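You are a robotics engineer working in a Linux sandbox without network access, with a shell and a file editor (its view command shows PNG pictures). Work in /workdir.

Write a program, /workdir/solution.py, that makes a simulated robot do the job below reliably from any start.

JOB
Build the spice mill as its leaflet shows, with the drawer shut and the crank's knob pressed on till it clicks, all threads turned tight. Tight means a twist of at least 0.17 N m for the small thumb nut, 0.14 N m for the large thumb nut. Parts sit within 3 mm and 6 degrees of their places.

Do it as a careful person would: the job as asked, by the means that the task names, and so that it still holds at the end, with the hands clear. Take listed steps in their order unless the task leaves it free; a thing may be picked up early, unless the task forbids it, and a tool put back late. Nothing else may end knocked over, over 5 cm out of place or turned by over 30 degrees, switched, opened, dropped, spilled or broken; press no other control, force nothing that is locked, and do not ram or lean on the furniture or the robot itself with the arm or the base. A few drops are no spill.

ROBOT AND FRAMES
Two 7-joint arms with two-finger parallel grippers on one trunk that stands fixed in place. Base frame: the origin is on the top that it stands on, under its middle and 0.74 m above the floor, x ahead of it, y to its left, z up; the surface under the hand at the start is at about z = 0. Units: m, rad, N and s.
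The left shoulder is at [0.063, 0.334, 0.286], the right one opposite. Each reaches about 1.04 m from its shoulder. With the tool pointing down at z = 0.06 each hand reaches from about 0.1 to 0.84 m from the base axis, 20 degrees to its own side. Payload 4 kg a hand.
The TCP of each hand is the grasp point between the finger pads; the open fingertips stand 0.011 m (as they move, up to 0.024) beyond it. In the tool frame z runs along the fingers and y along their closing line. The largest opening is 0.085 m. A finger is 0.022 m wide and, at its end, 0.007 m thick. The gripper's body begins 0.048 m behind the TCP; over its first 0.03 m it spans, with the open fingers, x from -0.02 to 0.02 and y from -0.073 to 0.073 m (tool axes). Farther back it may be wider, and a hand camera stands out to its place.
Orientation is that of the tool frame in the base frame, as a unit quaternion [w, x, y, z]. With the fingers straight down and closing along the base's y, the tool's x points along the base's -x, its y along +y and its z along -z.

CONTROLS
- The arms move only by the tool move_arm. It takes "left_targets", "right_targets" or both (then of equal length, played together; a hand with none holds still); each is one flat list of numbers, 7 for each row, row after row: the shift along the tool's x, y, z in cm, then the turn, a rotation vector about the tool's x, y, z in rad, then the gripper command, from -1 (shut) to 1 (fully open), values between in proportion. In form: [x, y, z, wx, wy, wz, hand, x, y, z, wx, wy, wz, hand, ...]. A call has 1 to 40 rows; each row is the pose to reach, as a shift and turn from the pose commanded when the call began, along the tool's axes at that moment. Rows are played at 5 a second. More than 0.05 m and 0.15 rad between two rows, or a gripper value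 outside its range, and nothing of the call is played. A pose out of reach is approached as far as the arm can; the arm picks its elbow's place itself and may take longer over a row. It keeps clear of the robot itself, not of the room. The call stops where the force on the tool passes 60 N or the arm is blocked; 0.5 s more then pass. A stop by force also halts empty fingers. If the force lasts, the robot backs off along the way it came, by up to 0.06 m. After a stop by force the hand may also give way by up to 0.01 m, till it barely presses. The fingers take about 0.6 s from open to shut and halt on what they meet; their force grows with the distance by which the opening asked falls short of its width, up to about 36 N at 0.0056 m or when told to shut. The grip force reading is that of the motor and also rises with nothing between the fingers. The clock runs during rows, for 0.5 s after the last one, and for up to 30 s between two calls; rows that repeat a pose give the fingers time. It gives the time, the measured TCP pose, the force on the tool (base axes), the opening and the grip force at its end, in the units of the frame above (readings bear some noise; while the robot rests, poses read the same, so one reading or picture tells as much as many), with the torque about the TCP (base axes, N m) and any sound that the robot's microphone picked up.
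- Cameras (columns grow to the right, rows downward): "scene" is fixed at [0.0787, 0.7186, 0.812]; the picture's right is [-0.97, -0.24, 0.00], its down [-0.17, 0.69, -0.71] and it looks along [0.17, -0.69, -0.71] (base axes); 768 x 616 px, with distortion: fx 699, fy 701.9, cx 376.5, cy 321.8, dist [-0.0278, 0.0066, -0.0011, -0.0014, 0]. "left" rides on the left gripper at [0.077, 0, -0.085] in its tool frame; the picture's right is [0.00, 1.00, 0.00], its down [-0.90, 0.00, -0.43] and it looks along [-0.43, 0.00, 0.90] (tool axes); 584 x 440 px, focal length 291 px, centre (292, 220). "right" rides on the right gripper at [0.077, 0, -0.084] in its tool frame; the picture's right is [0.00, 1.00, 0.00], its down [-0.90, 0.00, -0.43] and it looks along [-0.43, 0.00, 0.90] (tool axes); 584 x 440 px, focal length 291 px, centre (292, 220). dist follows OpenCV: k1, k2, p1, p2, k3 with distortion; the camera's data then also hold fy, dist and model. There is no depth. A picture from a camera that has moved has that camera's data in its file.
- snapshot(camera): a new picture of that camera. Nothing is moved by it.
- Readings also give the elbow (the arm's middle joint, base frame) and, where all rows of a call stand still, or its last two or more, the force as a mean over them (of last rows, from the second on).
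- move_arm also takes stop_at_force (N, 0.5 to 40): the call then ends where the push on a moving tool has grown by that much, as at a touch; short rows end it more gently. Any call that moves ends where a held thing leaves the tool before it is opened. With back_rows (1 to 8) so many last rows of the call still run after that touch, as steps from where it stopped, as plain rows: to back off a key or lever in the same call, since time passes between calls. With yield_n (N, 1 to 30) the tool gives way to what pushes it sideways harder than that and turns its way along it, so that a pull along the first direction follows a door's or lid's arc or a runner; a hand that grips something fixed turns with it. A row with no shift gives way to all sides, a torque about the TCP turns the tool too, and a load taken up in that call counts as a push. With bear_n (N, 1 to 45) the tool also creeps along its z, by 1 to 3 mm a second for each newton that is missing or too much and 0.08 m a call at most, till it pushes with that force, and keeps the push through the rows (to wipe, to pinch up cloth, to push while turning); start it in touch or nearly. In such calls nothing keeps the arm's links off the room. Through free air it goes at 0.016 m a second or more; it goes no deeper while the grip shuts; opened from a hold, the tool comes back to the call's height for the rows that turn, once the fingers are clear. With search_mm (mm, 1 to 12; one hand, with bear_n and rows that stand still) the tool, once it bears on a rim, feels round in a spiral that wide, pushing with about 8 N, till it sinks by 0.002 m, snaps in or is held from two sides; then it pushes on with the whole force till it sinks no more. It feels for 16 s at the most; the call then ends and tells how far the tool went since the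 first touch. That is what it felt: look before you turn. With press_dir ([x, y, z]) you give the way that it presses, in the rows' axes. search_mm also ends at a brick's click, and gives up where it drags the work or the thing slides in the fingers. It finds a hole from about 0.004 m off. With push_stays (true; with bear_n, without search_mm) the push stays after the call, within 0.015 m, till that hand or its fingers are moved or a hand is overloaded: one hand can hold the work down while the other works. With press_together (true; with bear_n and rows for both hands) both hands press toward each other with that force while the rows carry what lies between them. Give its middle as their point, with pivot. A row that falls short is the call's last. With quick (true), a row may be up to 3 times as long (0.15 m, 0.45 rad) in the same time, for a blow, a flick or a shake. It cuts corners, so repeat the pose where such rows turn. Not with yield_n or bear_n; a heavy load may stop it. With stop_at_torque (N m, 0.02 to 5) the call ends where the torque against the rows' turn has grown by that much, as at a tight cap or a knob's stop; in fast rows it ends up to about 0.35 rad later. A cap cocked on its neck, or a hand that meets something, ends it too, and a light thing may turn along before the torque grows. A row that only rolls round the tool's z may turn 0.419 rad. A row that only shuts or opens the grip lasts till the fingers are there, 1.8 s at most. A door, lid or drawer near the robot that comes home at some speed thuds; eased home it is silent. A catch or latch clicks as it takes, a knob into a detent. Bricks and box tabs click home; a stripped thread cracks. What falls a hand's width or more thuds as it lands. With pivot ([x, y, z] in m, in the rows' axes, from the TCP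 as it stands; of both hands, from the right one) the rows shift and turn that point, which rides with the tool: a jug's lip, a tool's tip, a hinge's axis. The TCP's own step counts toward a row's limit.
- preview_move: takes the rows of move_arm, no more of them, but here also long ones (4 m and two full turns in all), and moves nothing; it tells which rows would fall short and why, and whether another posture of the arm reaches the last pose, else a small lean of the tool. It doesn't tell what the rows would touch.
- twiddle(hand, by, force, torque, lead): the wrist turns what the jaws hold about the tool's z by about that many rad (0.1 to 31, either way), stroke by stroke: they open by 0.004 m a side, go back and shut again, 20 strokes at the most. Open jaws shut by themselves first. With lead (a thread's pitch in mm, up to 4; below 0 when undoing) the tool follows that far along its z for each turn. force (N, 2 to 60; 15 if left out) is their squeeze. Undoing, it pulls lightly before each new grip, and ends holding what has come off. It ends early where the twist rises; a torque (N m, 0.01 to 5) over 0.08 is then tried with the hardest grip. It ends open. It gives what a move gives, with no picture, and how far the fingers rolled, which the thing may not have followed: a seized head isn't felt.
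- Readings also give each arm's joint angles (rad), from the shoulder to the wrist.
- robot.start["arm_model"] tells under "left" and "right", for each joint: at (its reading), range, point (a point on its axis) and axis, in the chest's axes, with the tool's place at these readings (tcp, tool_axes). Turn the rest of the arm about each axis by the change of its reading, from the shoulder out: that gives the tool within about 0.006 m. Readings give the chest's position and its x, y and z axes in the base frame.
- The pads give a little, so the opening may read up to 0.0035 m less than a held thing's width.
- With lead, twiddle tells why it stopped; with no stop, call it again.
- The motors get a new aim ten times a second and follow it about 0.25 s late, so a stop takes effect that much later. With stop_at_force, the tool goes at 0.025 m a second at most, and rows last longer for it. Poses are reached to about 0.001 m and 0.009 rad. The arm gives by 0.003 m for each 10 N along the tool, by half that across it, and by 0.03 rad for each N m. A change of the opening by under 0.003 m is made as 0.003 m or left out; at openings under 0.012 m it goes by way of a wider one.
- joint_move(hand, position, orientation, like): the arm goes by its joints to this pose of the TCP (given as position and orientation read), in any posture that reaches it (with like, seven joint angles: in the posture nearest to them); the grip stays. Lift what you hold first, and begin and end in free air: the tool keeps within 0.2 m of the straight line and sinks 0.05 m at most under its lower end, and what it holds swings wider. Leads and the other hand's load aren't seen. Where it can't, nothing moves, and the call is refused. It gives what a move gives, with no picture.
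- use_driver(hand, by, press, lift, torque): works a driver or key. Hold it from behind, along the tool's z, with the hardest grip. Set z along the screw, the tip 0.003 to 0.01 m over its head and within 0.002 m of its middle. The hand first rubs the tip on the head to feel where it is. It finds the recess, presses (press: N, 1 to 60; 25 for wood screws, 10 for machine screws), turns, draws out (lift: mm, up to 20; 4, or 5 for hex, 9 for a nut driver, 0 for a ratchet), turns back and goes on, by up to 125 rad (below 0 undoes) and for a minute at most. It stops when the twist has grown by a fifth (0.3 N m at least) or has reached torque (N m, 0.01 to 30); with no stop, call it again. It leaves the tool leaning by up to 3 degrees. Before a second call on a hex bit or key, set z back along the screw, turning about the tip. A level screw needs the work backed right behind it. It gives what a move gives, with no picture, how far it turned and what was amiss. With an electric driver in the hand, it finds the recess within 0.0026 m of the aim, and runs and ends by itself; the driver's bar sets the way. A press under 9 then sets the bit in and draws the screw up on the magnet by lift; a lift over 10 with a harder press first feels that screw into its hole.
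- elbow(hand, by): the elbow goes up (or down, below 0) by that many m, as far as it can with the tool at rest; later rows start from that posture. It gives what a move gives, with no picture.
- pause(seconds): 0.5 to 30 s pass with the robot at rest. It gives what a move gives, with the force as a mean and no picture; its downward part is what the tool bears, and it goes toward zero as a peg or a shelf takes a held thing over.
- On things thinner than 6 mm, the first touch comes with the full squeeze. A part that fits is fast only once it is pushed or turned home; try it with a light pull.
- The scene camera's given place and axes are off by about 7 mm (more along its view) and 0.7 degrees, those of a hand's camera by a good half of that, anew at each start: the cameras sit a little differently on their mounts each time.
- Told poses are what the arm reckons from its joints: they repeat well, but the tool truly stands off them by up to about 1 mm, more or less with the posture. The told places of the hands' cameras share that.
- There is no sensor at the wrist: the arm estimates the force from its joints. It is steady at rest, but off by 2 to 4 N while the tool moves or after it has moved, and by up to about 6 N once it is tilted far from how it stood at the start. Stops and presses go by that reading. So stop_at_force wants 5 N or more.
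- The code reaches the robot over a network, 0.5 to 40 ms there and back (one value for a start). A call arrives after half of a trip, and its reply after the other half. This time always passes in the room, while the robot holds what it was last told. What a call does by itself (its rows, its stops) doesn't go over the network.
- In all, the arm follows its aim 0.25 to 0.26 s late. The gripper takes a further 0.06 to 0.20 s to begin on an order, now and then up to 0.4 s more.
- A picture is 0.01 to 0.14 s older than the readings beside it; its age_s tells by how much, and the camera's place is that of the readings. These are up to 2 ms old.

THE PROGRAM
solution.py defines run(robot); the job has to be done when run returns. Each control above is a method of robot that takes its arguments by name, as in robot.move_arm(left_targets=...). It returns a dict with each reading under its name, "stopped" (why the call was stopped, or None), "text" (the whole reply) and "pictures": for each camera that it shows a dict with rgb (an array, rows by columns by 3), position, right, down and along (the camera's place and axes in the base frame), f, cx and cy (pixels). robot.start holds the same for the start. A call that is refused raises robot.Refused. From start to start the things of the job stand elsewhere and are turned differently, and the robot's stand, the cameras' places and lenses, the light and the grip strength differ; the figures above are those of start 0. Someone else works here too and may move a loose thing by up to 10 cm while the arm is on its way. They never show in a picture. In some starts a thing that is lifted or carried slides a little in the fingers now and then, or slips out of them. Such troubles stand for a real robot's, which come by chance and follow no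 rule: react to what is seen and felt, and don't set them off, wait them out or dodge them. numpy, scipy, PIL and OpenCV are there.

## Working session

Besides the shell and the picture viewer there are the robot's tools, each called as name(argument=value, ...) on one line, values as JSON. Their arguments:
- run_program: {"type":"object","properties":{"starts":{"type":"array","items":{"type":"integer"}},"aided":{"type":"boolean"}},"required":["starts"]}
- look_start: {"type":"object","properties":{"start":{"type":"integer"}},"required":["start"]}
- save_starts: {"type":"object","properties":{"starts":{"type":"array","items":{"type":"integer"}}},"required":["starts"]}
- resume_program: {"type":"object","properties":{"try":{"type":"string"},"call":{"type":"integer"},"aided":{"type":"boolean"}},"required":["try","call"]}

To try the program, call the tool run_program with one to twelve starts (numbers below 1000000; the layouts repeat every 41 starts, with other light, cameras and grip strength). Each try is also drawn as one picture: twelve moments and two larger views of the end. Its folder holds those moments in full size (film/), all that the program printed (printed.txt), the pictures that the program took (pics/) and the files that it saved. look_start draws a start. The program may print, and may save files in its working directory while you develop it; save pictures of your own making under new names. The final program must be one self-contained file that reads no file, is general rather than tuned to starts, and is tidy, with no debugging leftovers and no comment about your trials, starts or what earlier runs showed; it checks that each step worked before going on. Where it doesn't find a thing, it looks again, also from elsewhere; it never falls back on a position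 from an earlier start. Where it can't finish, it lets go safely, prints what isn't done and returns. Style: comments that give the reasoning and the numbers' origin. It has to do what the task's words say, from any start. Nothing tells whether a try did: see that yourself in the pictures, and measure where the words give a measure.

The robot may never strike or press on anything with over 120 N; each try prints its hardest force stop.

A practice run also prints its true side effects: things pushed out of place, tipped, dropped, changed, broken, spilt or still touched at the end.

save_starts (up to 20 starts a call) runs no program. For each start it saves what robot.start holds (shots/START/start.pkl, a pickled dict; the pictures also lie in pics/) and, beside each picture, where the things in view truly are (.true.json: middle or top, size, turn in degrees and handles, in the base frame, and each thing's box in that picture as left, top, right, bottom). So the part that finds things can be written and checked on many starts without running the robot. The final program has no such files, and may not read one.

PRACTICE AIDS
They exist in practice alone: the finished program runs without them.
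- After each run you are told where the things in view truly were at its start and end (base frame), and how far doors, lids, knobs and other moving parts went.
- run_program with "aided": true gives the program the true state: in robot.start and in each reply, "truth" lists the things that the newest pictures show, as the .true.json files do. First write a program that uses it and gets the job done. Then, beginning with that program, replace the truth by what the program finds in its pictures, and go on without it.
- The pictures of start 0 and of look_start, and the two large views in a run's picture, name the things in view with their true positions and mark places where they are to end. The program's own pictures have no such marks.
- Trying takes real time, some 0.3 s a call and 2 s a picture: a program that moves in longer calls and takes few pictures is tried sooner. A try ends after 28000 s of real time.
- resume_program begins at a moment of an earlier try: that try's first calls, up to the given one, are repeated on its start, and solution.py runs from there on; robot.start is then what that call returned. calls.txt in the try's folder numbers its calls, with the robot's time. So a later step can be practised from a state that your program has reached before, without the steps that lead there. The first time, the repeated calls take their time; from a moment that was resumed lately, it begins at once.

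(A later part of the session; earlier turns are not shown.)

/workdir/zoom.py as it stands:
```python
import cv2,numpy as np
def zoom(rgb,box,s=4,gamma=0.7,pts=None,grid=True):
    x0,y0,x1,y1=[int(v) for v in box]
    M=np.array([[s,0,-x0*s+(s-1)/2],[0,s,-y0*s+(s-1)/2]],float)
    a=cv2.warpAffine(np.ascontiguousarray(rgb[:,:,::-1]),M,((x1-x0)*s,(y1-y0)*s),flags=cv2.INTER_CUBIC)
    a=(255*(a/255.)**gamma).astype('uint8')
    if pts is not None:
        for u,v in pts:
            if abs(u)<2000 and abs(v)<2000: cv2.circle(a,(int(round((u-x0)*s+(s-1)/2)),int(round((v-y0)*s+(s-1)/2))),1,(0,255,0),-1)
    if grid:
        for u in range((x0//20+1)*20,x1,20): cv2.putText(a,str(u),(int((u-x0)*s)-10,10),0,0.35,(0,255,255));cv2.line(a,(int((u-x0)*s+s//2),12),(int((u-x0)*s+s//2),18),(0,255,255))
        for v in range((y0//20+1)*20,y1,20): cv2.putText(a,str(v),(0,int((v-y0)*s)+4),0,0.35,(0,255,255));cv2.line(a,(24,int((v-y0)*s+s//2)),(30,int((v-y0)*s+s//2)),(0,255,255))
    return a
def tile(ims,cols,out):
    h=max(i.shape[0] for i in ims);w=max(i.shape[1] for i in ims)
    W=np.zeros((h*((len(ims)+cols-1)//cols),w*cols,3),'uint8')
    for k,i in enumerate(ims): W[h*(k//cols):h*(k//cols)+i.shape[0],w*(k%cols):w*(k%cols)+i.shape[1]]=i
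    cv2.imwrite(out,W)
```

```bash
cd /workdir && wc -l src/*.py && cat src/70_job.py
```

```text
   135 src/10_geometry.py
   266 src/20_shapes.py
   378 src/30_vision.py
   286 src/40_scene.py
   174 src/45_seats.py
   400 src/50_plan.py
   165 src/60_arm.py
   594 src/70_job.py
  2398 total


# ---------------------------------------------------------------- the job

class Job:
    """Builds the mill, one seat after the other."""

    TRIES = 20          # moves for one seat, those that only make room included
    LOOK = 0.06         # how far over a grasp the hand stops for a picture

    def __init__(self, robot):
        self.arm, self.scene = Arm(robot), Scene()
        self.move = None            # the move under way
        self.held = None            # the part's pose in the tool frame while it is in the hand
        self.seated, self.finished = {}, []
        self.crank_sighted = False

    def build(self):
        follow_ups = {DrawerSeat: [self.shut_drawer], NutSeat: [self.tighten],
                      KnobSeat: [self.press_knob, self.straighten_crank]}
        self.look_round()
        for seat in SEATS:
            self.persist(self.place, seat)
            for step in follow_ups.get(type(seat), []):
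                self.persist(step, seat)
            self.finished.append(seat)
        self.retreat()

    def persist(self, step, seat):
        """Repeat a step until it says that it is done, recovering from what goes wrong."""
        last = 'too much was in the way'
        for _ in range(self.TRIES):
            try:
                self.recover()
                if step(seat):
                    return
            except Mishap as mishap:
                last = mishap
                self.note(mishap)
        raise Trouble(f'the {seat.kind.name} did not go on: {last}')

    # ---- looking

    def look(self):
        return View(self.arm.picture(), self.scene.camera, self.arm.gap)

    def look_from(self, x, y, yaw, z=0.3):
        """A picture with the hand upright and wide open, as near to this pose as it can stand."""
        out = vec(x, y, 0) - SHOULDER * (1, 1, 0)
        farthest = np.sqrt(0.7 ** 2 - (z + HAND - SHOULDER[2]) ** 2)
        place = SHOULDER * (1, 1, 0) + out / norm(out) * np.clip(norm(out), 0.2, farthest) + z * UP
        stands = (tool_pose(place, yaw + turn) for turn in (0, 0.15, -0.15, 0.3, -0.3))
        self.arm.jaws(0.085)
        self.arm.jump(next(tool for tool in stands if reachable([tool])))
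        return self.look()

    def survey(self, turn=0.0):
        """Six pictures that cover the table: three that look ahead and three that look back."""
        y = self.scene.mill.pose.p[1]
        stands = [(0.48, 0.25, 0), (0.49, 0, 0), (0.47, -0.22, 0),
                  (0.25, -0.25, PI), (0.25, 0, PI), (0.24, 0.27, PI)]
        return [self.look_from(x, y + aside, yaw + turn) for x, aside, yaw in stands]

    def look_round(self):
        """Find the mill, calibrate the camera on it, and find the room and the parts."""
        arm, scene = self.arm, self.scene
        arm.park_the_other()
        arm.jaws(0.085)
        views = [self.look()]
        for yaw in (0.6, -0.6, PI / 2, -PI / 2):
            if scene.find_mill(views[-1]):
                break
            views = [self.look_from(0.32, -0.28, yaw, z=0.42)]
        if not (scene.mill or scene.find_mill(views[-1])):
            raise Trouble('the mill is not to be seen')
        # The hand may start over the counter: it stays high until it is over the mill.
        x, y, _ = scene.mill.pose.p
        views.append(self.look_from(x, y, np.copysign(0.5, -arm.joints[6]), z=0.42))
        for turn in (0, 0.5):
            views += self.survey(turn)
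            if scene.calibrate(views) and scene.find_room(views):
                break
        else:
            raise Trouble('the mill and its surroundings can not be made out')
        for part in scene.parts:
            part.sighted(*scene.locate(part, views, scene.zone(LAID_OUT)))
        scene.find_strays(views)

    def hunt(self, part):
        """Look for a lost part: round its last place from three sides, then all over the table."""
        scene, views = self.scene, []
        if part.pose:
            near = scene.round(part, 0.17)
            turn = -np.copysign(PI / 2, self.arm.joints[6])     # away from the wrist's nearer end
            for yaw in self.arm.pose.yaw + turn * np.arange(3):
                x, y, _ = part.middle - 0.08 * heading(yaw)
                x, y = np.clip(x, 0.22, 0.49), max(y, scene.counter + 0.13)
                views.append(self.look_from(x, y, yaw))
                if len(views) > 1:
                    scene.follow_knocked(part, views)
                    if part.sighted(*scene.locate(part, views, near), SEEN + DOUBT):
                        return True
        part.fell, close = True, list(views)
        for turn in (0.3, -0.6):
            views += self.survey(turn)
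            anywhere = scene.locate(part, views, scene.zone(STRAYED))
            # Failing a clear match, a weak one near its last place is likelier than one elsewhere.
            if (part.sighted(*anywhere, SEEN + DOUBT)
                    or (close and part.sighted(*scene.locate(part, close, near)))
                    or part.sighted(*anywhere)):
                return True
            part.refuted = []   # it may just have been hidden from the closer look
        return False

    # ---- putting a part on its seat

    def place(self, seat):
        """Make one move toward having a part on this seat; says whether it is there now."""
        if isinstance(seat, KnobSeat) and not self.crank_sighted:
            self.sight_crank()
        for part in self.scene.parts:
            # One that isn't needed yet may still turn up, once the table is emptier.
            if part.state == Part.LOST and (part.kind is seat.kind or not part.missed):
                part.missed = not self.hunt(part)
                if part.over is seat and not part.missed and self.take_as_seated(part, part.pose):
                    return True
        self.carry_out(self.next_move(seat))
        return seat in self.seated

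    def next_move(self, seat):
        """The move to the seat if it is free, else the move that makes it possible."""
        scene = self.scene
        parts = [part for part in scene.loose() if part.kind is seat.kind]
        if not parts:
            raise Trouble(f'the {seat.kind.name} is not to be found')
        direct = [Planner(scene, part).to_seat(seat) for part in parts if not part.propped]
        direct = sorted(filter(None, direct), key=lambda move: move.cost)
        if direct and not direct[0].blockers:
            return direct[0]
        if direct:
            return self.way_out(direct[0].blockers, [direct[0].room], parts, seat)
        return self.way_out((), [], parts, seat)

    def way_out(self, blockers, needed, wanted=(), seat=None):
        """A move that frees the room which is `needed`, or gets a wanted part to a better place.

        Where yet other parts are in the way of such a move, it is their turn first.
        """
        scene = self.scene
        queue = [part for part in scene.parts if part in blockers] + list(wanted)
        front = [scene.mill.pose((x, 0, 0)) for x in (0, -0.08, -0.14)]
        for part in queue:
            shun = front + [p.middle for p in wanted if p is not part]
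            purpose = {'seat': seat} if part in wanted else {'needed': needed}
            move = Planner(scene, part).to_table(shun, **purpose)
            if move and not move.blockers:
                return move
            if move:
                queue += [p for p in scene.parts if p in move.blockers and p not in queue]
                needed = needed + [move.room]
        part = queue[0]     # perhaps it was mistaken, or is gone by now
        part.state = Part.LOST
        part.refuted.append(part.middle)
        raise Mishap(f'there is no way to take the {part.kind.name}')

    def carry_out(self, move):
        self.move = move
        if self.pick(move):
            self.arm.move(move.way_over)
            if not move.seat:
                self.set_down(move.goal)
            elif isinstance(move.seat, DrawerSeat):
                self.slide_in(move.seat, move.goal)
            else:
                self.thread_on(move.seat, move.goal)

    def pick(self, move):
        """Take the part after a close look; says no if that look showed it to lie otherwise."""
        arm, scene, part, grasp = self.arm, self.scene, move.part, move.grasp
        arm.jump(move.way_in[0])
        arm.opening = grasp.hold.opening
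        above = grasp.tool.at_height(min(grasp.tool.p[2] + self.LOOK, move.way_in[-1].p[2]))
        arm.move(move.way_in + glide(move.way_in[-1], above))
        view = self.look()
        scene.review(view, part)
        quality, pose = scene.refit(part, [view])
        if quality < SEEN:
            part.state = Part.LOST
            part.refuted.append(part.middle)
            part.failed.append(grasp.tool)
            return False
        if part.fell and upended(part.kind, pose, view):
            part.pose = pose.turned(PI * pose.R[:, 0], pose(part.kind.middle))
            return False
        if part.kind.turns == 0 and abs(pose.R[2, 2]) > 0.9:
            pose = Pose(pose.p, part.pose.R)
        tool, part.pose = pose * part.pose.inverse() * grasp.tool, pose
        arm.move([tool.at_height(above.p[2])])
        if arm.feel(tool, 10):
            raise Mishap('the fingers met something on their way down')
        arm.jaws(0)
        if not grasp.hold.least < arm.gap < grasp.hold.width + 1.5 * MM:
            raise Mishap('the jaws did not close on the part as they should')
        part.state, part.over = Part.HELD, None
        self.held = arm.pose.inverse() * tool * grasp.held
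        self.held.p[1] = grasp.held.p[1]        # the jaws have centred it
        self.lift(0.02)
        return True

    def lift(self, height):
        self.arm.follow(glide(self.arm.aim, self.arm.aim.raised(height), 0.01))

    def holding(self):
        """The held part's pose now."""
        if self.arm.gap < self.move.grasp.hold.least:
            raise Slip('the jaws are empty')
        return self.arm.pose * self.held

    def take_aim(self, seat, goal):
        """Hover with the part over `goal` and see how it sits now; says whether it has slid."""
        kind, others = seat.kind, self.scene.things()
        self.arm.move([goal.raised(seat.hover()) * self.held.inverse()])
        view, pose = self.look(), self.holding()
        side, middle = view.tool.R[:, 1], pose(kind.middle)
        pads = view.tool((fingertip(view.gap) - 5 * MM) * UP)
        # Its weight can swing it about the closing line, but only if its middle is well off that.
        lever = np.cross(middle - pads, -UP) @ side
        axis = side * np.sign(lever) * (abs(lever) > 0.015)
        swings = [pose.turned(angle * axis, pads) for angle in np.arange(0, 0.25, 0.03)]
        slides = -UP * np.arange(0, 10 * MM, MM)[:, None]
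        scores = np.array([scan(kind, start, slides, [view], [view.open]) for start in swings])
        i, j = np.unravel_index(scores.argmax(), scores.shape)
        # A part that looks 0.3 mm smaller than its model seems farther off. So the fit may also
        # move it along the line of sight, and sideways by the picture's error, but of all that
        # only the slide and the swing are believed.
        free = freedoms([2 * MM * UP, 0.3 * MM / kind.radius * (middle - view.eye.p),
                         0.5 * MM * np.cross(side, UP), 0.3 * MM * side])
        free = np.vstack([free, 0.03 * np.r_[np.cross(axis, middle - pads), axis]])
        fits = [fit(kind, start, [view], others, free, (3, 2, 1.5))
                for start in (pose, swings[i].shifted(slides[j]))]
        plain, moved = (match(kind, found, [view], others)[0] for found in fits)
        found = fits[int(moved > plain + 0.05)]
        change = np.r_[found(kind.middle) - middle, rot_vector(found.R @ pose.R.T)]
        slide, swing = np.linalg.lstsq(free.T, change, rcond=None)[0][[0, -1]] * (2 * MM, 0.03)
        # The hand's own reckoning is good to 0.5 mm; the picture counts where it is far off that.
        seen = max(plain, moved) > SEEN
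        slid, swung = seen and slide < -2.3 * MM, seen and swing > 0.035
        pose = pose.turned(swung * swing * axis, pads).raised(slid * slide)
        self.held = view.tool.inverse() * pose
        return slid

    def feed(self, seat, goal):
        """Move the held part on to `goal`: slowly where it can catch, feeling round if it does.

        Says whether something stopped it in the last stretch.
        """
        arm, start, way = self.arm, self.arm.aim, seat.way(self.scene)
        catches = seat.catches - seat.short

        def left():
            return (goal.p - self.holding().p) @ way

        def tool(distance):
            return aim.shifted(-way * distance) * self.held.inverse()

        aim, retries = goal, list(seat.retries)
        for _ in range(len(retries) + 2 * len(catches)):
            touched = arm.follow([tool(d) for d in feeding_steps(left(), catches)], stop_at_force=7)
            caught = left()
            if caught < min(4 * MM, catches.min() / 2):
                return touched
            if seat.spiral(caught):
                arm.bear(9, way=way, search_mm=seat.spiral(caught))
                if caught - left() < 1.5 * MM and way[2]:
                    arm.stir()
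            if caught - left() > 1.5 * MM:      # past it: go on where the part has found its way
                aim = aim.shifted(self.holding().p + way * left() - aim.p)
            elif caught < seat.snug:
                return True
            elif retries:       # back over the last catch, and offer it a little differently
                aim = goal * retries.pop(0)
                back = 4 * MM + max(left(), min(catches[catches > left() - 3 * MM], default=0))
                arm.move([arm.pose.shifted(way * (left() - back)), tool(back)])
            else:
                break
        arm.follow(glide(arm.aim, start, 0.01))
        raise Mishap(f'the {seat.kind.name} stays caught')

    def thread_on(self, seat, goal):
        """Lower the held part over its rod, stud or pin, and let it go there."""
        arm = self.arm
        self.take_aim(seat, goal)
        arm.heard = ''      # a knob with a light catch may click as early as this
        self.crank_sighted = False
        if self.feed(seat, goal.raised(seat.short)) and seat.snug:
            arm.push_to(arm.aim.raised(goal.p[2] - self.holding().p[2] - 2 * MM))
        if seat.kind is CRANK:      # it went on as the square stood, and now turns that
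            pose = self.holding()
            arm.move([arm.pose.turned(wrap(goal.yaw - pose.yaw) * UP, pose.p)])
        if isinstance(seat, NutSeat):
            self.start_thread(seat)
        self.let_go()
        self.check_seat(seat)

    def start_thread(self, seat):
        """Give the nut its first turn in one grip, and try it with a light pull."""
        arm = self.arm
        for _ in range(2):
            arm.bear(4, [arm.pose * Pose(R=rot_z(seat.FIRST_TURN / 24 * i)) for i in range(1, 13)])
        before = arm.pose
        resisted = arm.follow(glide(before, before.raised(6 * MM), 0.5 * MM), stop_at_force=8)
        if not resisted and arm.pose.p[2] > before.p[2] + 2 * MM:
            arm.move(glide(arm.aim, self.move.tool.at_height(arm.aim.p[2] + 0.01), long_way=True))
            raise Mishap('the thread did not take')
        arm.aim = arm.pose      # stop pulling

    def slide_in(self, seat, goal):
        """Bring the drawer down in front of the mill, and feed it in until it stays by itself."""
        arm = self.arm
        if self.take_aim(seat, goal):       # it then hangs askew too, by more than its play
            raise Mishap('the drawer has slid in the fingers')
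        ahead, corner_in, *swing_in, _ = (at * self.held.inverse() for at in seat.stages(goal))
        if arm.feel(ahead, 10) or arm.feel(corner_in, 7):
            raise Mishap('the drawer has met something')
        arm.follow(swing_in)
        self.feed(seat, seat.stages(goal)[-1])
        arm.feel(arm.aim.raised(MM - seat.LIFT), 6)
        self.let_go()
        self.check_seat(seat)

    def set_down(self, goal):
        """Put the held part on the table."""
        tool, part = goal * self.held.inverse(), self.move.part
        self.arm.move([tool.raised(0.03)])
        if self.arm.feel(tool, 8):
            self.arm.bear(5)            # after a touch the hand backs off by some millimetres
        part.fell |= bool(goal(part.kind.points)[:, 2].min() > 3 * MM)
        self.let_go()
        part.pose = goal.raised(-goal(part.kind.points)[:, 2].min())
        part.sighted(*self.scene.refit(part, [self.look()]))
        part.over, part.failed, part.refuted = None, [], []

    def let_go(self):
        """Open the jaws and rise until the camera sees the part."""
        part = self.move.part
        if self.held:
            part.pose = self.holding()
        part.state, part.over, self.held = Part.LOST, self.move.seat, None     # until it is seen
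        self.arm.jaws(self.move.grasp.hold.opening)
        self.lift(0.02)
        self.arm.move([self.arm.aim.raised(0.03)])

    def check_seat(self, seat):
        """See whether the part that was just let go is on its seat.

        One picture tells little about heights. So it can bear out what the hand has felt, but
        where it doesn't, the part counts as lost and is looked for from several sides.
        """
        part = self.move.part
        quality, pose = self.scene.along_seat(part, seat, [self.look()])
        part.fell = True
        if quality > FELT:
            self.take_as_seated(part, pose)

    def take_as_seated(self, part, pose):
        """Count a part as mounted if it is seen on the seat over which it was; says if it is."""
        seat = part.over
        short, aside = seat.offsets(self.scene, pose)
        if aside < 3 * MM and short < seat.slack and pose.R[2, 2] > 0.99:
            part.pose, part.state = Pose(seat.pose(self.scene).p, pose.R), Part.MOUNTED
            self.seated[seat] = part
        return seat in self.seated

    # ---- pushing home

    def reach_for(self, part, tips, stances, gap=0):
        """Bring the fingertips over the first of these places, standing so that all are in reach.

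        Gives the tool's poses for them, or None if something had to be put aside first.
        """
        planner, options = Planner(self.scene, part), []
        for angles in stances:
            tool = tool_pose((0, 0, 0), *angles)
            tools = [tool.shifted(tip - fingertip(gap) * tool.R[:, 2]) for tip in tips]
            costs, blockers = zip(*(planner.hand_cost(tool, gap) for tool in tools))
            options.append((sum(costs), set().union(*blockers), tools))
        for cost, blockers, tools in sorted(options, key=lambda option: option[0]):
            path = cost < np.inf and planner.way_in(tools[0], gap)
            if path and blockers:
                needed = [tool(gripper(gap).points) for tool in tools]
                self.carry_out(self.way_out(blockers, needed))
                return None
            if path:
                self.arm.jump(path[0])
                self.arm.opening = gap
                self.arm.move(path + [tools[0].raised(0.045)])
                return tools
        raise Trouble(f'there is no way to reach the {part.kind.name}')

    def shut_drawer(self, seat):
        """Push the drawer's knob with the pads' sides, gently and then firmly, till it is shut."""
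        arm, scene, part = self.arm, self.scene, self.seated[seat]
        home, way = seat.pose(scene), seat.way(scene)
        shut = home(vec(-46, 0, 17) * MM) - way * PAD_HALF      # 4 mm under the knob's middle
        yaws = home.yaw + np.add.outer(headings(2), spread(0.3, 0.15)).ravel()
        stances = itertools.product(yaws, [0], spread(0.8, 0.2))
        tools = self.reach_for(part, [shut - way * (seat.slack + 0.008), shut], stances)
        if not tools:
            return False
        start, end = tools
        if arm.feel(start, 10):
            raise Mishap('something stands in front of the drawer')
        for force in (12, 25, 40):
            arm.feel(end.shifted(way * (1 + 0.3 * force) * MM), force)
            if (arm.pose.p - end.p) @ way > -3 * MM:
                break
        arm.follow(glide(arm.aim, arm.aim.shifted(-0.02 * way), 0.01))
        arm.move([arm.aim.raised(0.08)])
        arm.jaws(0.06)
        if self.standing_off(seat) > 2 * MM:
            raise Mishap('the drawer is not shut')
        return True

    def standing_off(self, seat):
        """How far a picture from here shows the part on this seat to be short of it."""
        scene, part = self.scene, self.seated[seat]
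        shape = DRAWER_KNOB if part.kind is DRAWER else part.kind
        quality, pose = scene.along_seat(part, seat, [self.look()], shape)
        if quality < FELT:
            raise Mishap(f'the {part.kind.name} is not to be seen on its seat')
        return seat.offsets(scene, pose)[0]

    def tighten(self, seat):
        """Turn a nut down until the wrist feels the twist that is asked for."""
        arm, hold = self.arm, seat.kind.holds[0]
        tools = self.reach_for(self.seated[seat], [seat.pose(self.scene)(hold.floor * UP)],
                               [[yaw] for yaw in headings(24)], hold.opening)
        if not tools:
            return False
        if arm.feel(tools[0].raised(seat.short - MM), 10):
            raise Mishap('the fingers met something on their way down')
        tight = False
        for _ in range(4):      # a call lasts a minute and makes some 15 of the 33 rad left
            if not tight and arm.screw(25, seat.torque, seat.pitch):
                # The wrist's feel is good to 0.05 N m, so the nut gets more and is tried again.
                arm.screw(0.6, 1.6 * seat.torque, seat.pitch)
                tight = arm.screw(0.5, seat.torque, seat.pitch)
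        self.lift(0.02)
        unwound = arm.pose * Pose(R=rot_z(0.6 * arm.joints[6]))     # from the wrist's end stop
        arm.move([unwound.at_height(tools[0].p[2] + 0.045)])
        if not tight or self.standing_off(seat) > 1.5 * MM:
            raise Mishap(f'the {seat.kind.name} is not tight')
        return True

    def sight_crank(self):
        """See where the crank points now: it turns easily, and any touch may have swung it."""
        scene, crank = self.scene, self.scene.crank
        x, y, _ = scene.mill.pose((0, -0.05, 0))
        views = [self.look_from(x - 0.05 * np.cos(yaw), y, yaw, z=0.29) for yaw in (0, PI)]
        masks = [view.open for view in views]
        pose = max((crank.pose.turned(yaw * UP) for yaw in spread(PI, 0.02)),
                   key=lambda pose: scan(CRANK, pose, np.zeros((1, 3)), views, masks))
        swing = np.r_[np.cross(UP, pose(CRANK.middle) - pose.p), UP]       # about the rod
        pose = fit(CRANK, pose, views, scene.things(crank), 0.05 * swing[None], (3, 2, 1.5))
        if match(CRANK, pose, views, scene.things(crank))[0] < SEEN:
            raise Mishap('the crank is not to be seen')
        crank.pose, self.crank_sighted = Pose(crank.pose.p, pose.R), True

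    def press_knob(self, seat):
        """Press on the knob's top, harder and harder, until it clicks."""
        arm, part = self.arm, self.seated[seat]
        top = seat.pose(self.scene)(KNOB.height * UP)
        tools = self.reach_for(part, [top], [[yaw] for yaw in headings(24)])
        if not tools:
            return False
        arm.feel(tools[0].raised(-4 * MM), 6)
        for force in (20, 32, 45):
            arm.bear(force)
            if 'snap' in arm.heard:
                break
        self.lift(0.03)
        if 'snap' not in arm.heard:
            raise Trouble('the knob does not click')
        return True

    def straighten_crank(self, seat):
        """Close the jaws round the knob's place: they lead the crank to point along the mill."""
        arm, scene, hold = self.arm, self.scene, KNOB.holds[0]
        knob = seat.pose(scene)
        place = knob.turned(np.clip(-scene.crank_swing, -0.25, 0.25) * UP, scene.mill.pose.p)
        gap = hold.opening + 2 * (norm(place.p - knob.p) + 2 * MM)
        tools = self.reach_for(self.seated[seat], [place(hold.floor * UP)],
                               [[yaw] for yaw in place.yaw + headings(2)], gap)
        if not tools:
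            return False
        if arm.feel(tools[0], 10):
            self.lift(0.02)     # the knob isn't where it was thought to be
        else:
            for opening in [*np.arange(gap, hold.width, -5 * MM)[1:], hold.width - MM, gap]:
                arm.jaws(opening)
        self.retreat()
        self.sight_crank()
        self.seated[seat].pose = seat.pose(scene)
        return abs(scene.crank_swing) < 0.025   # 2 mm at the knob

    # ---- getting out of a mishap

    def note(self, mishap):
        """Learn from what went wrong."""
        if self.move:
            part, seat = self.move.part, self.move.seat
            if not isinstance(mishap, Slip):
                part.failed.append(self.move.grasp.tool)
            elif self.held:
                part.pose, part.state, part.fell = self.arm.pose * self.held, Part.LOST, True
                part.refuted, self.held = [], None
                if seat and seat.offsets(self.scene, part.pose)[1] < 0.025:     # the ring's bore
                    part.over = seat

    def recover(self):
        """Empty the hand, open the jaws and go to the hub."""
        arm, move = self.arm, self.move
        if self.held:
            self.put_back(move)
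        elif move and arm.opening < move.grasp.hold.opening:
            arm.jaws(move.grasp.hold.opening)
        elif arm.gap < arm.opening - 3 * MM:    # a control that broke off has left the jaws shut
            arm.jaws(arm.opening)
        self.move = None
        self.retreat()

    def put_back(self, move):
        """Take the held part back to where it came from, or else set it on what is under it."""
        arm, path = self.arm, [move.grasp.tool] + move.way_over + [move.tool]
        self.holding()      # a knock may have struck it out of the jaws
        apart = [norm(pose.p - arm.pose.p) + 0.1 * pose.angle_to(arm.pose) for pose in path]
        here = np.clip(np.argmin(apart), 1, len(path) - 2)
        try:
            if arm.wound_up and arm.pose.p[2] > 0.25:
                arm.jump(path[here].raised(0.05))   # on such a move the hand may sink by 0.05 m
            arm.move(path[here:0:-1])
            self.set_down(move.grasp.tool * move.grasp.held)
        except Mishap:
            if not self.held:
                raise
            self.holding()
            with contextlib.suppress(Mishap):
                arm.feel(arm.pose.at_height(0), 8)
            move.part.fell = True
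            self.let_go()
        move.part.failed.append(move.grasp.tool)

    def give_up(self):
        """Let go and get clear, as far as that can be done."""
        for _ in range(3 * (self.scene.counter is not None)):   # before that, the hand is high up
            try:
                return self.recover()
            except Mishap as mishap:
                self.note(mishap)

    def retreat(self):
        """Take the hand up to the hub, and turn it upright."""
        arm = self.arm
        top = hub(self.scene, upright(arm.pose))
        if abs(top.p[2] - arm.pose.p[2]) < 5 * MM and tilt_of(arm.pose) < 0.02:
            return
        path = Planner(self.scene).way_up(arm.pose, gripper(arm.gap).points)
        path = path or [arm.pose.at_height(top.p[2])]
        try:
            arm.move(path + [upright(path[-1])])
        except Short:       # a joint is at its end, and turning upright frees it
            with contextlib.suppress(Short):
                arm.move([top])
            arm.jump(top)


def feeding_steps(distance, catches):
    """The distances from the goal at which rows end: 5 mm apart, but 1 mm near it or a catch."""
    steps = []
    while distance > 0:
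        ahead = min(distance - catch for catch in [*catches, 0] if distance - catch > -3 * MM)
        distance -= np.clip(ahead - 5 * MM, MM, 5 * MM)
        steps.append(distance)
    return steps + [-0.5 * MM]


def run(robot):
    job = Job(robot)
    try:
        job.build()
    except (Trouble, Mishap) as trouble:
        print('Stopped:', trouble)
        print('Not done:', ', '.join(seat.kind.name for seat in SEATS if seat not in job.finished))
        job.give_up()
```

```bash
cd /workdir && grep -n -E "MISHAP|HUNT|^MOVE" runs/035_start77/log.txt | tail -22 | cut -c1-260; cat t67.py; cat lib.py | head -80
```

```text
429:MOVE lid seat cost 0.52 hold 34.0 from [269.3, -449.9, 36.8] yaw 1.833 lean -0.250 to [395.8, -509.2, 178.8] yaw 1.780 lean -0.250
453:MOVE crank seat cost 0.57 hold 27.0 from [539.5, -795.2, 25.4] yaw 3.081 lean 0.000 to [395.3, -506.9, 191.4] yaw -1.574 lean 0.000
463:MISHAP Slip: stopped in row 6 (right hand): the held thing left the tool; the commanded pose is now the measured one
466:HUNT crank [505.8, -772.0, 198.8] yaw 3.092 up [0.004, -0.002, 1.0]
510:MOVE crank seat cost 0.47 hold 27.0 from [569.5, -750.1, 25.4] yaw 0.949 lean 0.000 to [395.3, -506.9, 191.4] yaw 1.568 lean 0.000
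516:HUNT crank [569.5, -750.1, 0.0] yaw -2.192 up [0.0, 0.0, 1.0]
560:MOVE crank ASIDE cost 4.13 hold 27.0 from [581.5, -282.5, 35.5] yaw 2.266 lean 0.450 to [371.9, -228.5, 35.5] yaw 1.742 lean 0.450
566:HUNT crank [593.2, -296.6, 0.0] yaw 0.517 up [0.0, 0.0, 1.0]
636:MOVE crank seat cost 0.72 hold 27.0 from [565.0, -755.5, 27.4] yaw -2.174 lean 0.250 to [395.3, -509.4, 193.4] yaw -1.574 lean 0.250
642:HUNT crank [566.5, -753.5, 0.0] yaw -2.174 up [0.0, 0.0, 1.0]
712:MOVE crank seat cost 0.86 hold 27.0 from [570.1, -749.0, 33.1] yaw 1.571 lean 0.000 to [395.3, -506.9, 199.1] yaw 2.188 lean 0.000
720:MISHAP Mishap: the jaws did not close on the part as they should
723:MOVE crank seat cost 0.94 hold 27.0 from [565.2, -746.0, 33.1] yaw -1.571 lean 0.000 to [395.3, -506.9, 199.1] yaw -0.988 lean 0.000
729:HUNT crank [565.2, -746.0, 0.0] yaw -2.156 up [0.0, 0.0, 1.0]
773:MOVE crank seat cost 1.30 hold 27.0 from [569.8, -751.0, 33.1] yaw 0.262 lean 0.000 to [395.3, -506.9, 199.1] yaw 0.257 lean 0.000
779:HUNT crank [569.8, -751.0, 0.0] yaw -1.569 up [0.0, 0.0, 1.0]
849:MOVE crank seat cost 1.04 hold 27.0 from [570.2, -754.1, 33.1] yaw 3.142 lean 0.000 to [395.3, -506.9, 199.1] yaw 3.139 lean 0.000
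856:MISHAP Mishap: the fingers met something on their way down
858:MOVE crank seat cost 1.26 hold 27.0 from [554.7, -758.2, 35.5] yaw -2.880 lean 0.450 to [390.4, -507.9, 201.5] yaw -2.942 lean 0.450
864:HUNT crank [559.5, -756.9, 0.0] yaw -1.511 up [0.0, 0.0, 1.0]
934:MOVE crank seat cost 1.52 hold 27.0 from [564.1, -754.1, 35.5] yaw -0.000 lean -0.450 to [390.3, -506.8, 201.5] yaw -0.018 lean -0.450
970:HUNT crank [387.6, -504.3, 165.4] yaw -1.577 up [0.004, 0.006, 1.0]
# replay a hunt's close views and dry-plan on: t67.py run k [n]
exec(open('t66.py').read().split("if __name__")[0])
NM={v:k for k,v in TN.items()}
def replay(run,k,n=2,plan=True):
    S,Vs,p=hunt_views(run,k,n);t=time.time();before={q:q.middle for q in S.loose()}
    S.follow_knocked(p,Vs)
    for q,m in before.items():
        if q.state!=Part.LOOSE or norm(q.middle-m)>1e-6: print('  knocked',q.kind.name,q.state,np.round((q.middle-m)*1e3))
    q,pose=S.locate(p,Vs,S.round(p,.17));T=Vs[-1].truth;T=T if isinstance(T,list) else T['things']
    print(run,p.kind.name,round(q,2),pose and np.round(pose(p.kind.middle),3),pose and round(pose.yaw,2),pose and pose.R[2],[t['centre'] for t in T if t['name']==NM[p.kind]],round(time.time()-t))
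    ims=[draw(V,[Thing(p.kind,pose)],S.things(p),s=None,box='auto') for V in Vs if len(V.outline(p.kind,pose,S.things(p)).pixels)>8] if pose else []
    if p.sighted(q,pose) and plan:
        J=Job.__new__(Job);J.scene=S;seat=next(s for i,s in enumerate(SEATS) if s.kind is p.kind and i not in S.d['seated'])
        for n in range(6):
            try: m=J.next_move(seat)
            except (Trouble,Mishap) as e: print('  !!',e);break
            print('  ',m.part.kind.name,'seat' if m.seat else 'aside',round(m.cost,1),'hold',round(m.grasp.hold.width*1e3,1),np.round(m.grasp.tool.p*1e3),round(m.grasp.tool.yaw,2),round(lean_of(m.grasp.tool),2),'up',round(m.goal.R[2,2],1))
            if m.seat: break
            m.part.pose=m.goal.raised(-m.goal(m.part.kind.points)[:,2].min())
    return ims
if __name__=='__main__':
    ims=[]
    for a in sys.argv[1:]:
        run,*r=a.split(',');ims+=replay(run,*map(int,r))
    if ims: tile(ims,4,'v/a.png')
import glob,pickle,json,time,sys
for f in sorted(glob.glob('/workdir/src/*.py')): exec(compile(open(f).read(),f,'exec'))
from zoom import zoom,tile
np.set_printoptions(suppress=True,linewidth=220,precision=3)
def pics(d,pat='[sm][0-9]'): return {f.split('/')[-1][:-4]:pickle.load(open(f,'rb')) for f in sorted(glob.glob(f'{d}/{pat}.pkl'))}
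TN={'mill drawer':DRAWER,'lower burr':LOWER_BURR,'copper bush':BUSH,'upper burr':UPPER_BURR,'green burr ring':RING,'hopper':HOPPER,'pillar':PILLAR,'red fibre washer':WASHER,'hopper lid':LID,'crank':CRANK,'steel collar':COLLAR,'small thumb nut':SMALL_NUT,'large thumb nut':LARGE_NUT,'crank knob':KNOB}
def truth(start):
    out=[]
    for f in glob.glob(f'/workdir/shots/{start%41}/pics/*.true.json'):
        for t in json.load(open(f))['things']:
            if t['name'] in TN and not any(u['name']==t['name'] and u['centre']==t['centre'] for u in out): out.append(t)
    res=[]
    for t in out:
        k=TN[t['name']];yaw=np.radians(t['yaw'])+(PI/2 if k is DRAWER else 0)
        R=rot_z(yaw)
        if k is KNOB: R=R@rot_y(PI/2)
        p=vec(*t['centre'])-R@k.middle
        if k is not KNOB: p[2]=0
        res.append(Thing(k,Pose(p,R)))
    return res
def draw(view,things,screens=(),s=2,box=None,gamma=.7):
    pts=[view.outline(t.shape,t.pose,[u for u in screens if u is not t]).pixels for t in things]
    pts=np.vstack(pts)
    if box is None: box=(0,0,584,440)
    if box=='auto': box=(*(pts.min(0)-12),*(pts.max(0)+12))
    if s is None: s=max(1,int(420/max(box[2]-box[0],box[3]-box[1])))
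    rgb=view.rgb.copy();rgb[view.open==0]=rgb[view.open==0]*0.7+(0,0,40)
    return zoom(rgb,box,s,gamma,pts,grid=False)
def mkview(p,cam,gap=None):
    V=View(p,cam,p.get('gap',0.085) if gap is None else gap);V.rgb=p['rgb'];return V
CAL=pickle.load(open('/workdir/cal.pkl','rb'))
def tabletint(V):
    G=level_shifts(.2,.01)*(1,1.5,0)+(.3,-.1,0);px=V.project(G);px=px[look_up(V.open,px)>0]
    return np.median(look_up(tint(V.smooth),px),0)
def setup(s,pat='s[0-9]'):
    c=CAL[s];cam=Camera();cam.fix=c[:6];cam.slack=2
    Vs=[mkview(p,cam,0.085) for p in pics(f'/workdir/runs/005_start{s}',pat).values()];cam.table=tabletint(Vs[0])
    return cam,Vs,Thing(MILL,Pose((c[6],c[7],0),rot_z(c[8])))
def compare(S,s):
    T=truth(s);out=[]
    for p in S.parts:
        c=[t for t in T if t.shape is p.kind]
        if p.pose is None: out.append(f'{p.kind.name} MISSING q={getattr(p,"quality",0):.2f}');continue
        if not c: out.append(f'{p.kind.name}:{getattr(p,"quality",0):.2f} ?');continue
        t=min(c,key=lambda t:norm(t.middle-p.middle));e=norm((t.middle-p.middle)[:2])*1e3
        tu=p.kind.turns or (1 if p.kind is KNOB else 0);ye=np.degrees(wrap(t.pose.yaw-p.pose.yaw,2*PI/tu)) if tu else 0
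        out.append(f'{p.kind.name[:9]}:{getattr(p,"quality",0):.2f}'+(f' **{e:.1f}mm {ye:.0f}deg' if e>1.6 or abs(ye)>3 else ''))
    return ' | '.join(out)
def load(s,pat='s[0-6]'):
    S=Scene();c,m,l,S.counter=pickle.load(open(f'/workdir/v/room{s}.pkl','rb'));S.camera.__dict__.update(c)
    S.mill=Thing(MILL,Pose(m['p'],m['R']));S.leaflet=Thing(LEAFLET,Pose(l['p'],l['R']))
    return S,[mkview(p,S.camera,0.085) for p in pics(f'/workdir/runs/005_start{s}',pat).values()]
def _un(d): return None if d is None else Pose(d[0],np.array(d[1]))
def scene_from(d):
    S=Scene();S.camera.__dict__.update({k:np.array(v) if isinstance(v,list) else v for k,v in d['camera'].items()})
    S.mill=d['mill'] and Thing(MILL,_un(d['mill']));S.leaflet=d['leaflet'] and Thing(LEAFLET,_un(d['leaflet']));S.counter=d['counter']
    for p,e in zip(S.parts,d['parts']): p.pose,p.state,p.fell=_un(e['pose']),e['state'],e['fell']
    S.strays=[np.array(s) for s in d['strays']];S.d=d;return S
def shot(run,n,S=None):
    """(scene, view) of picture n in a run folder"""
    d=pickle.load(open(f'/workdir/runs/{run}/p{n:03d}.pkl','rb'));p=dict(d['pic']);p['rgb']=cv2.imdecode(np.frombuffer(p['rgb'],'u1'),1)
    S=S or scene_from(d['state']);V=mkview(p,S.camera,d['gap']);V.truth=d['truth'];V.held=_un(d['state']['held']);return S,V
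def part_of(S,name,i=0): return [p for p in S.parts if p.kind.name.startswith(name)][i]
def save(name,im):
    from PIL import Image
    (im if hasattr(im,'save') else Image.fromarray(np.asarray(im).astype('u1'))).save('/workdir/v/'+name)
```

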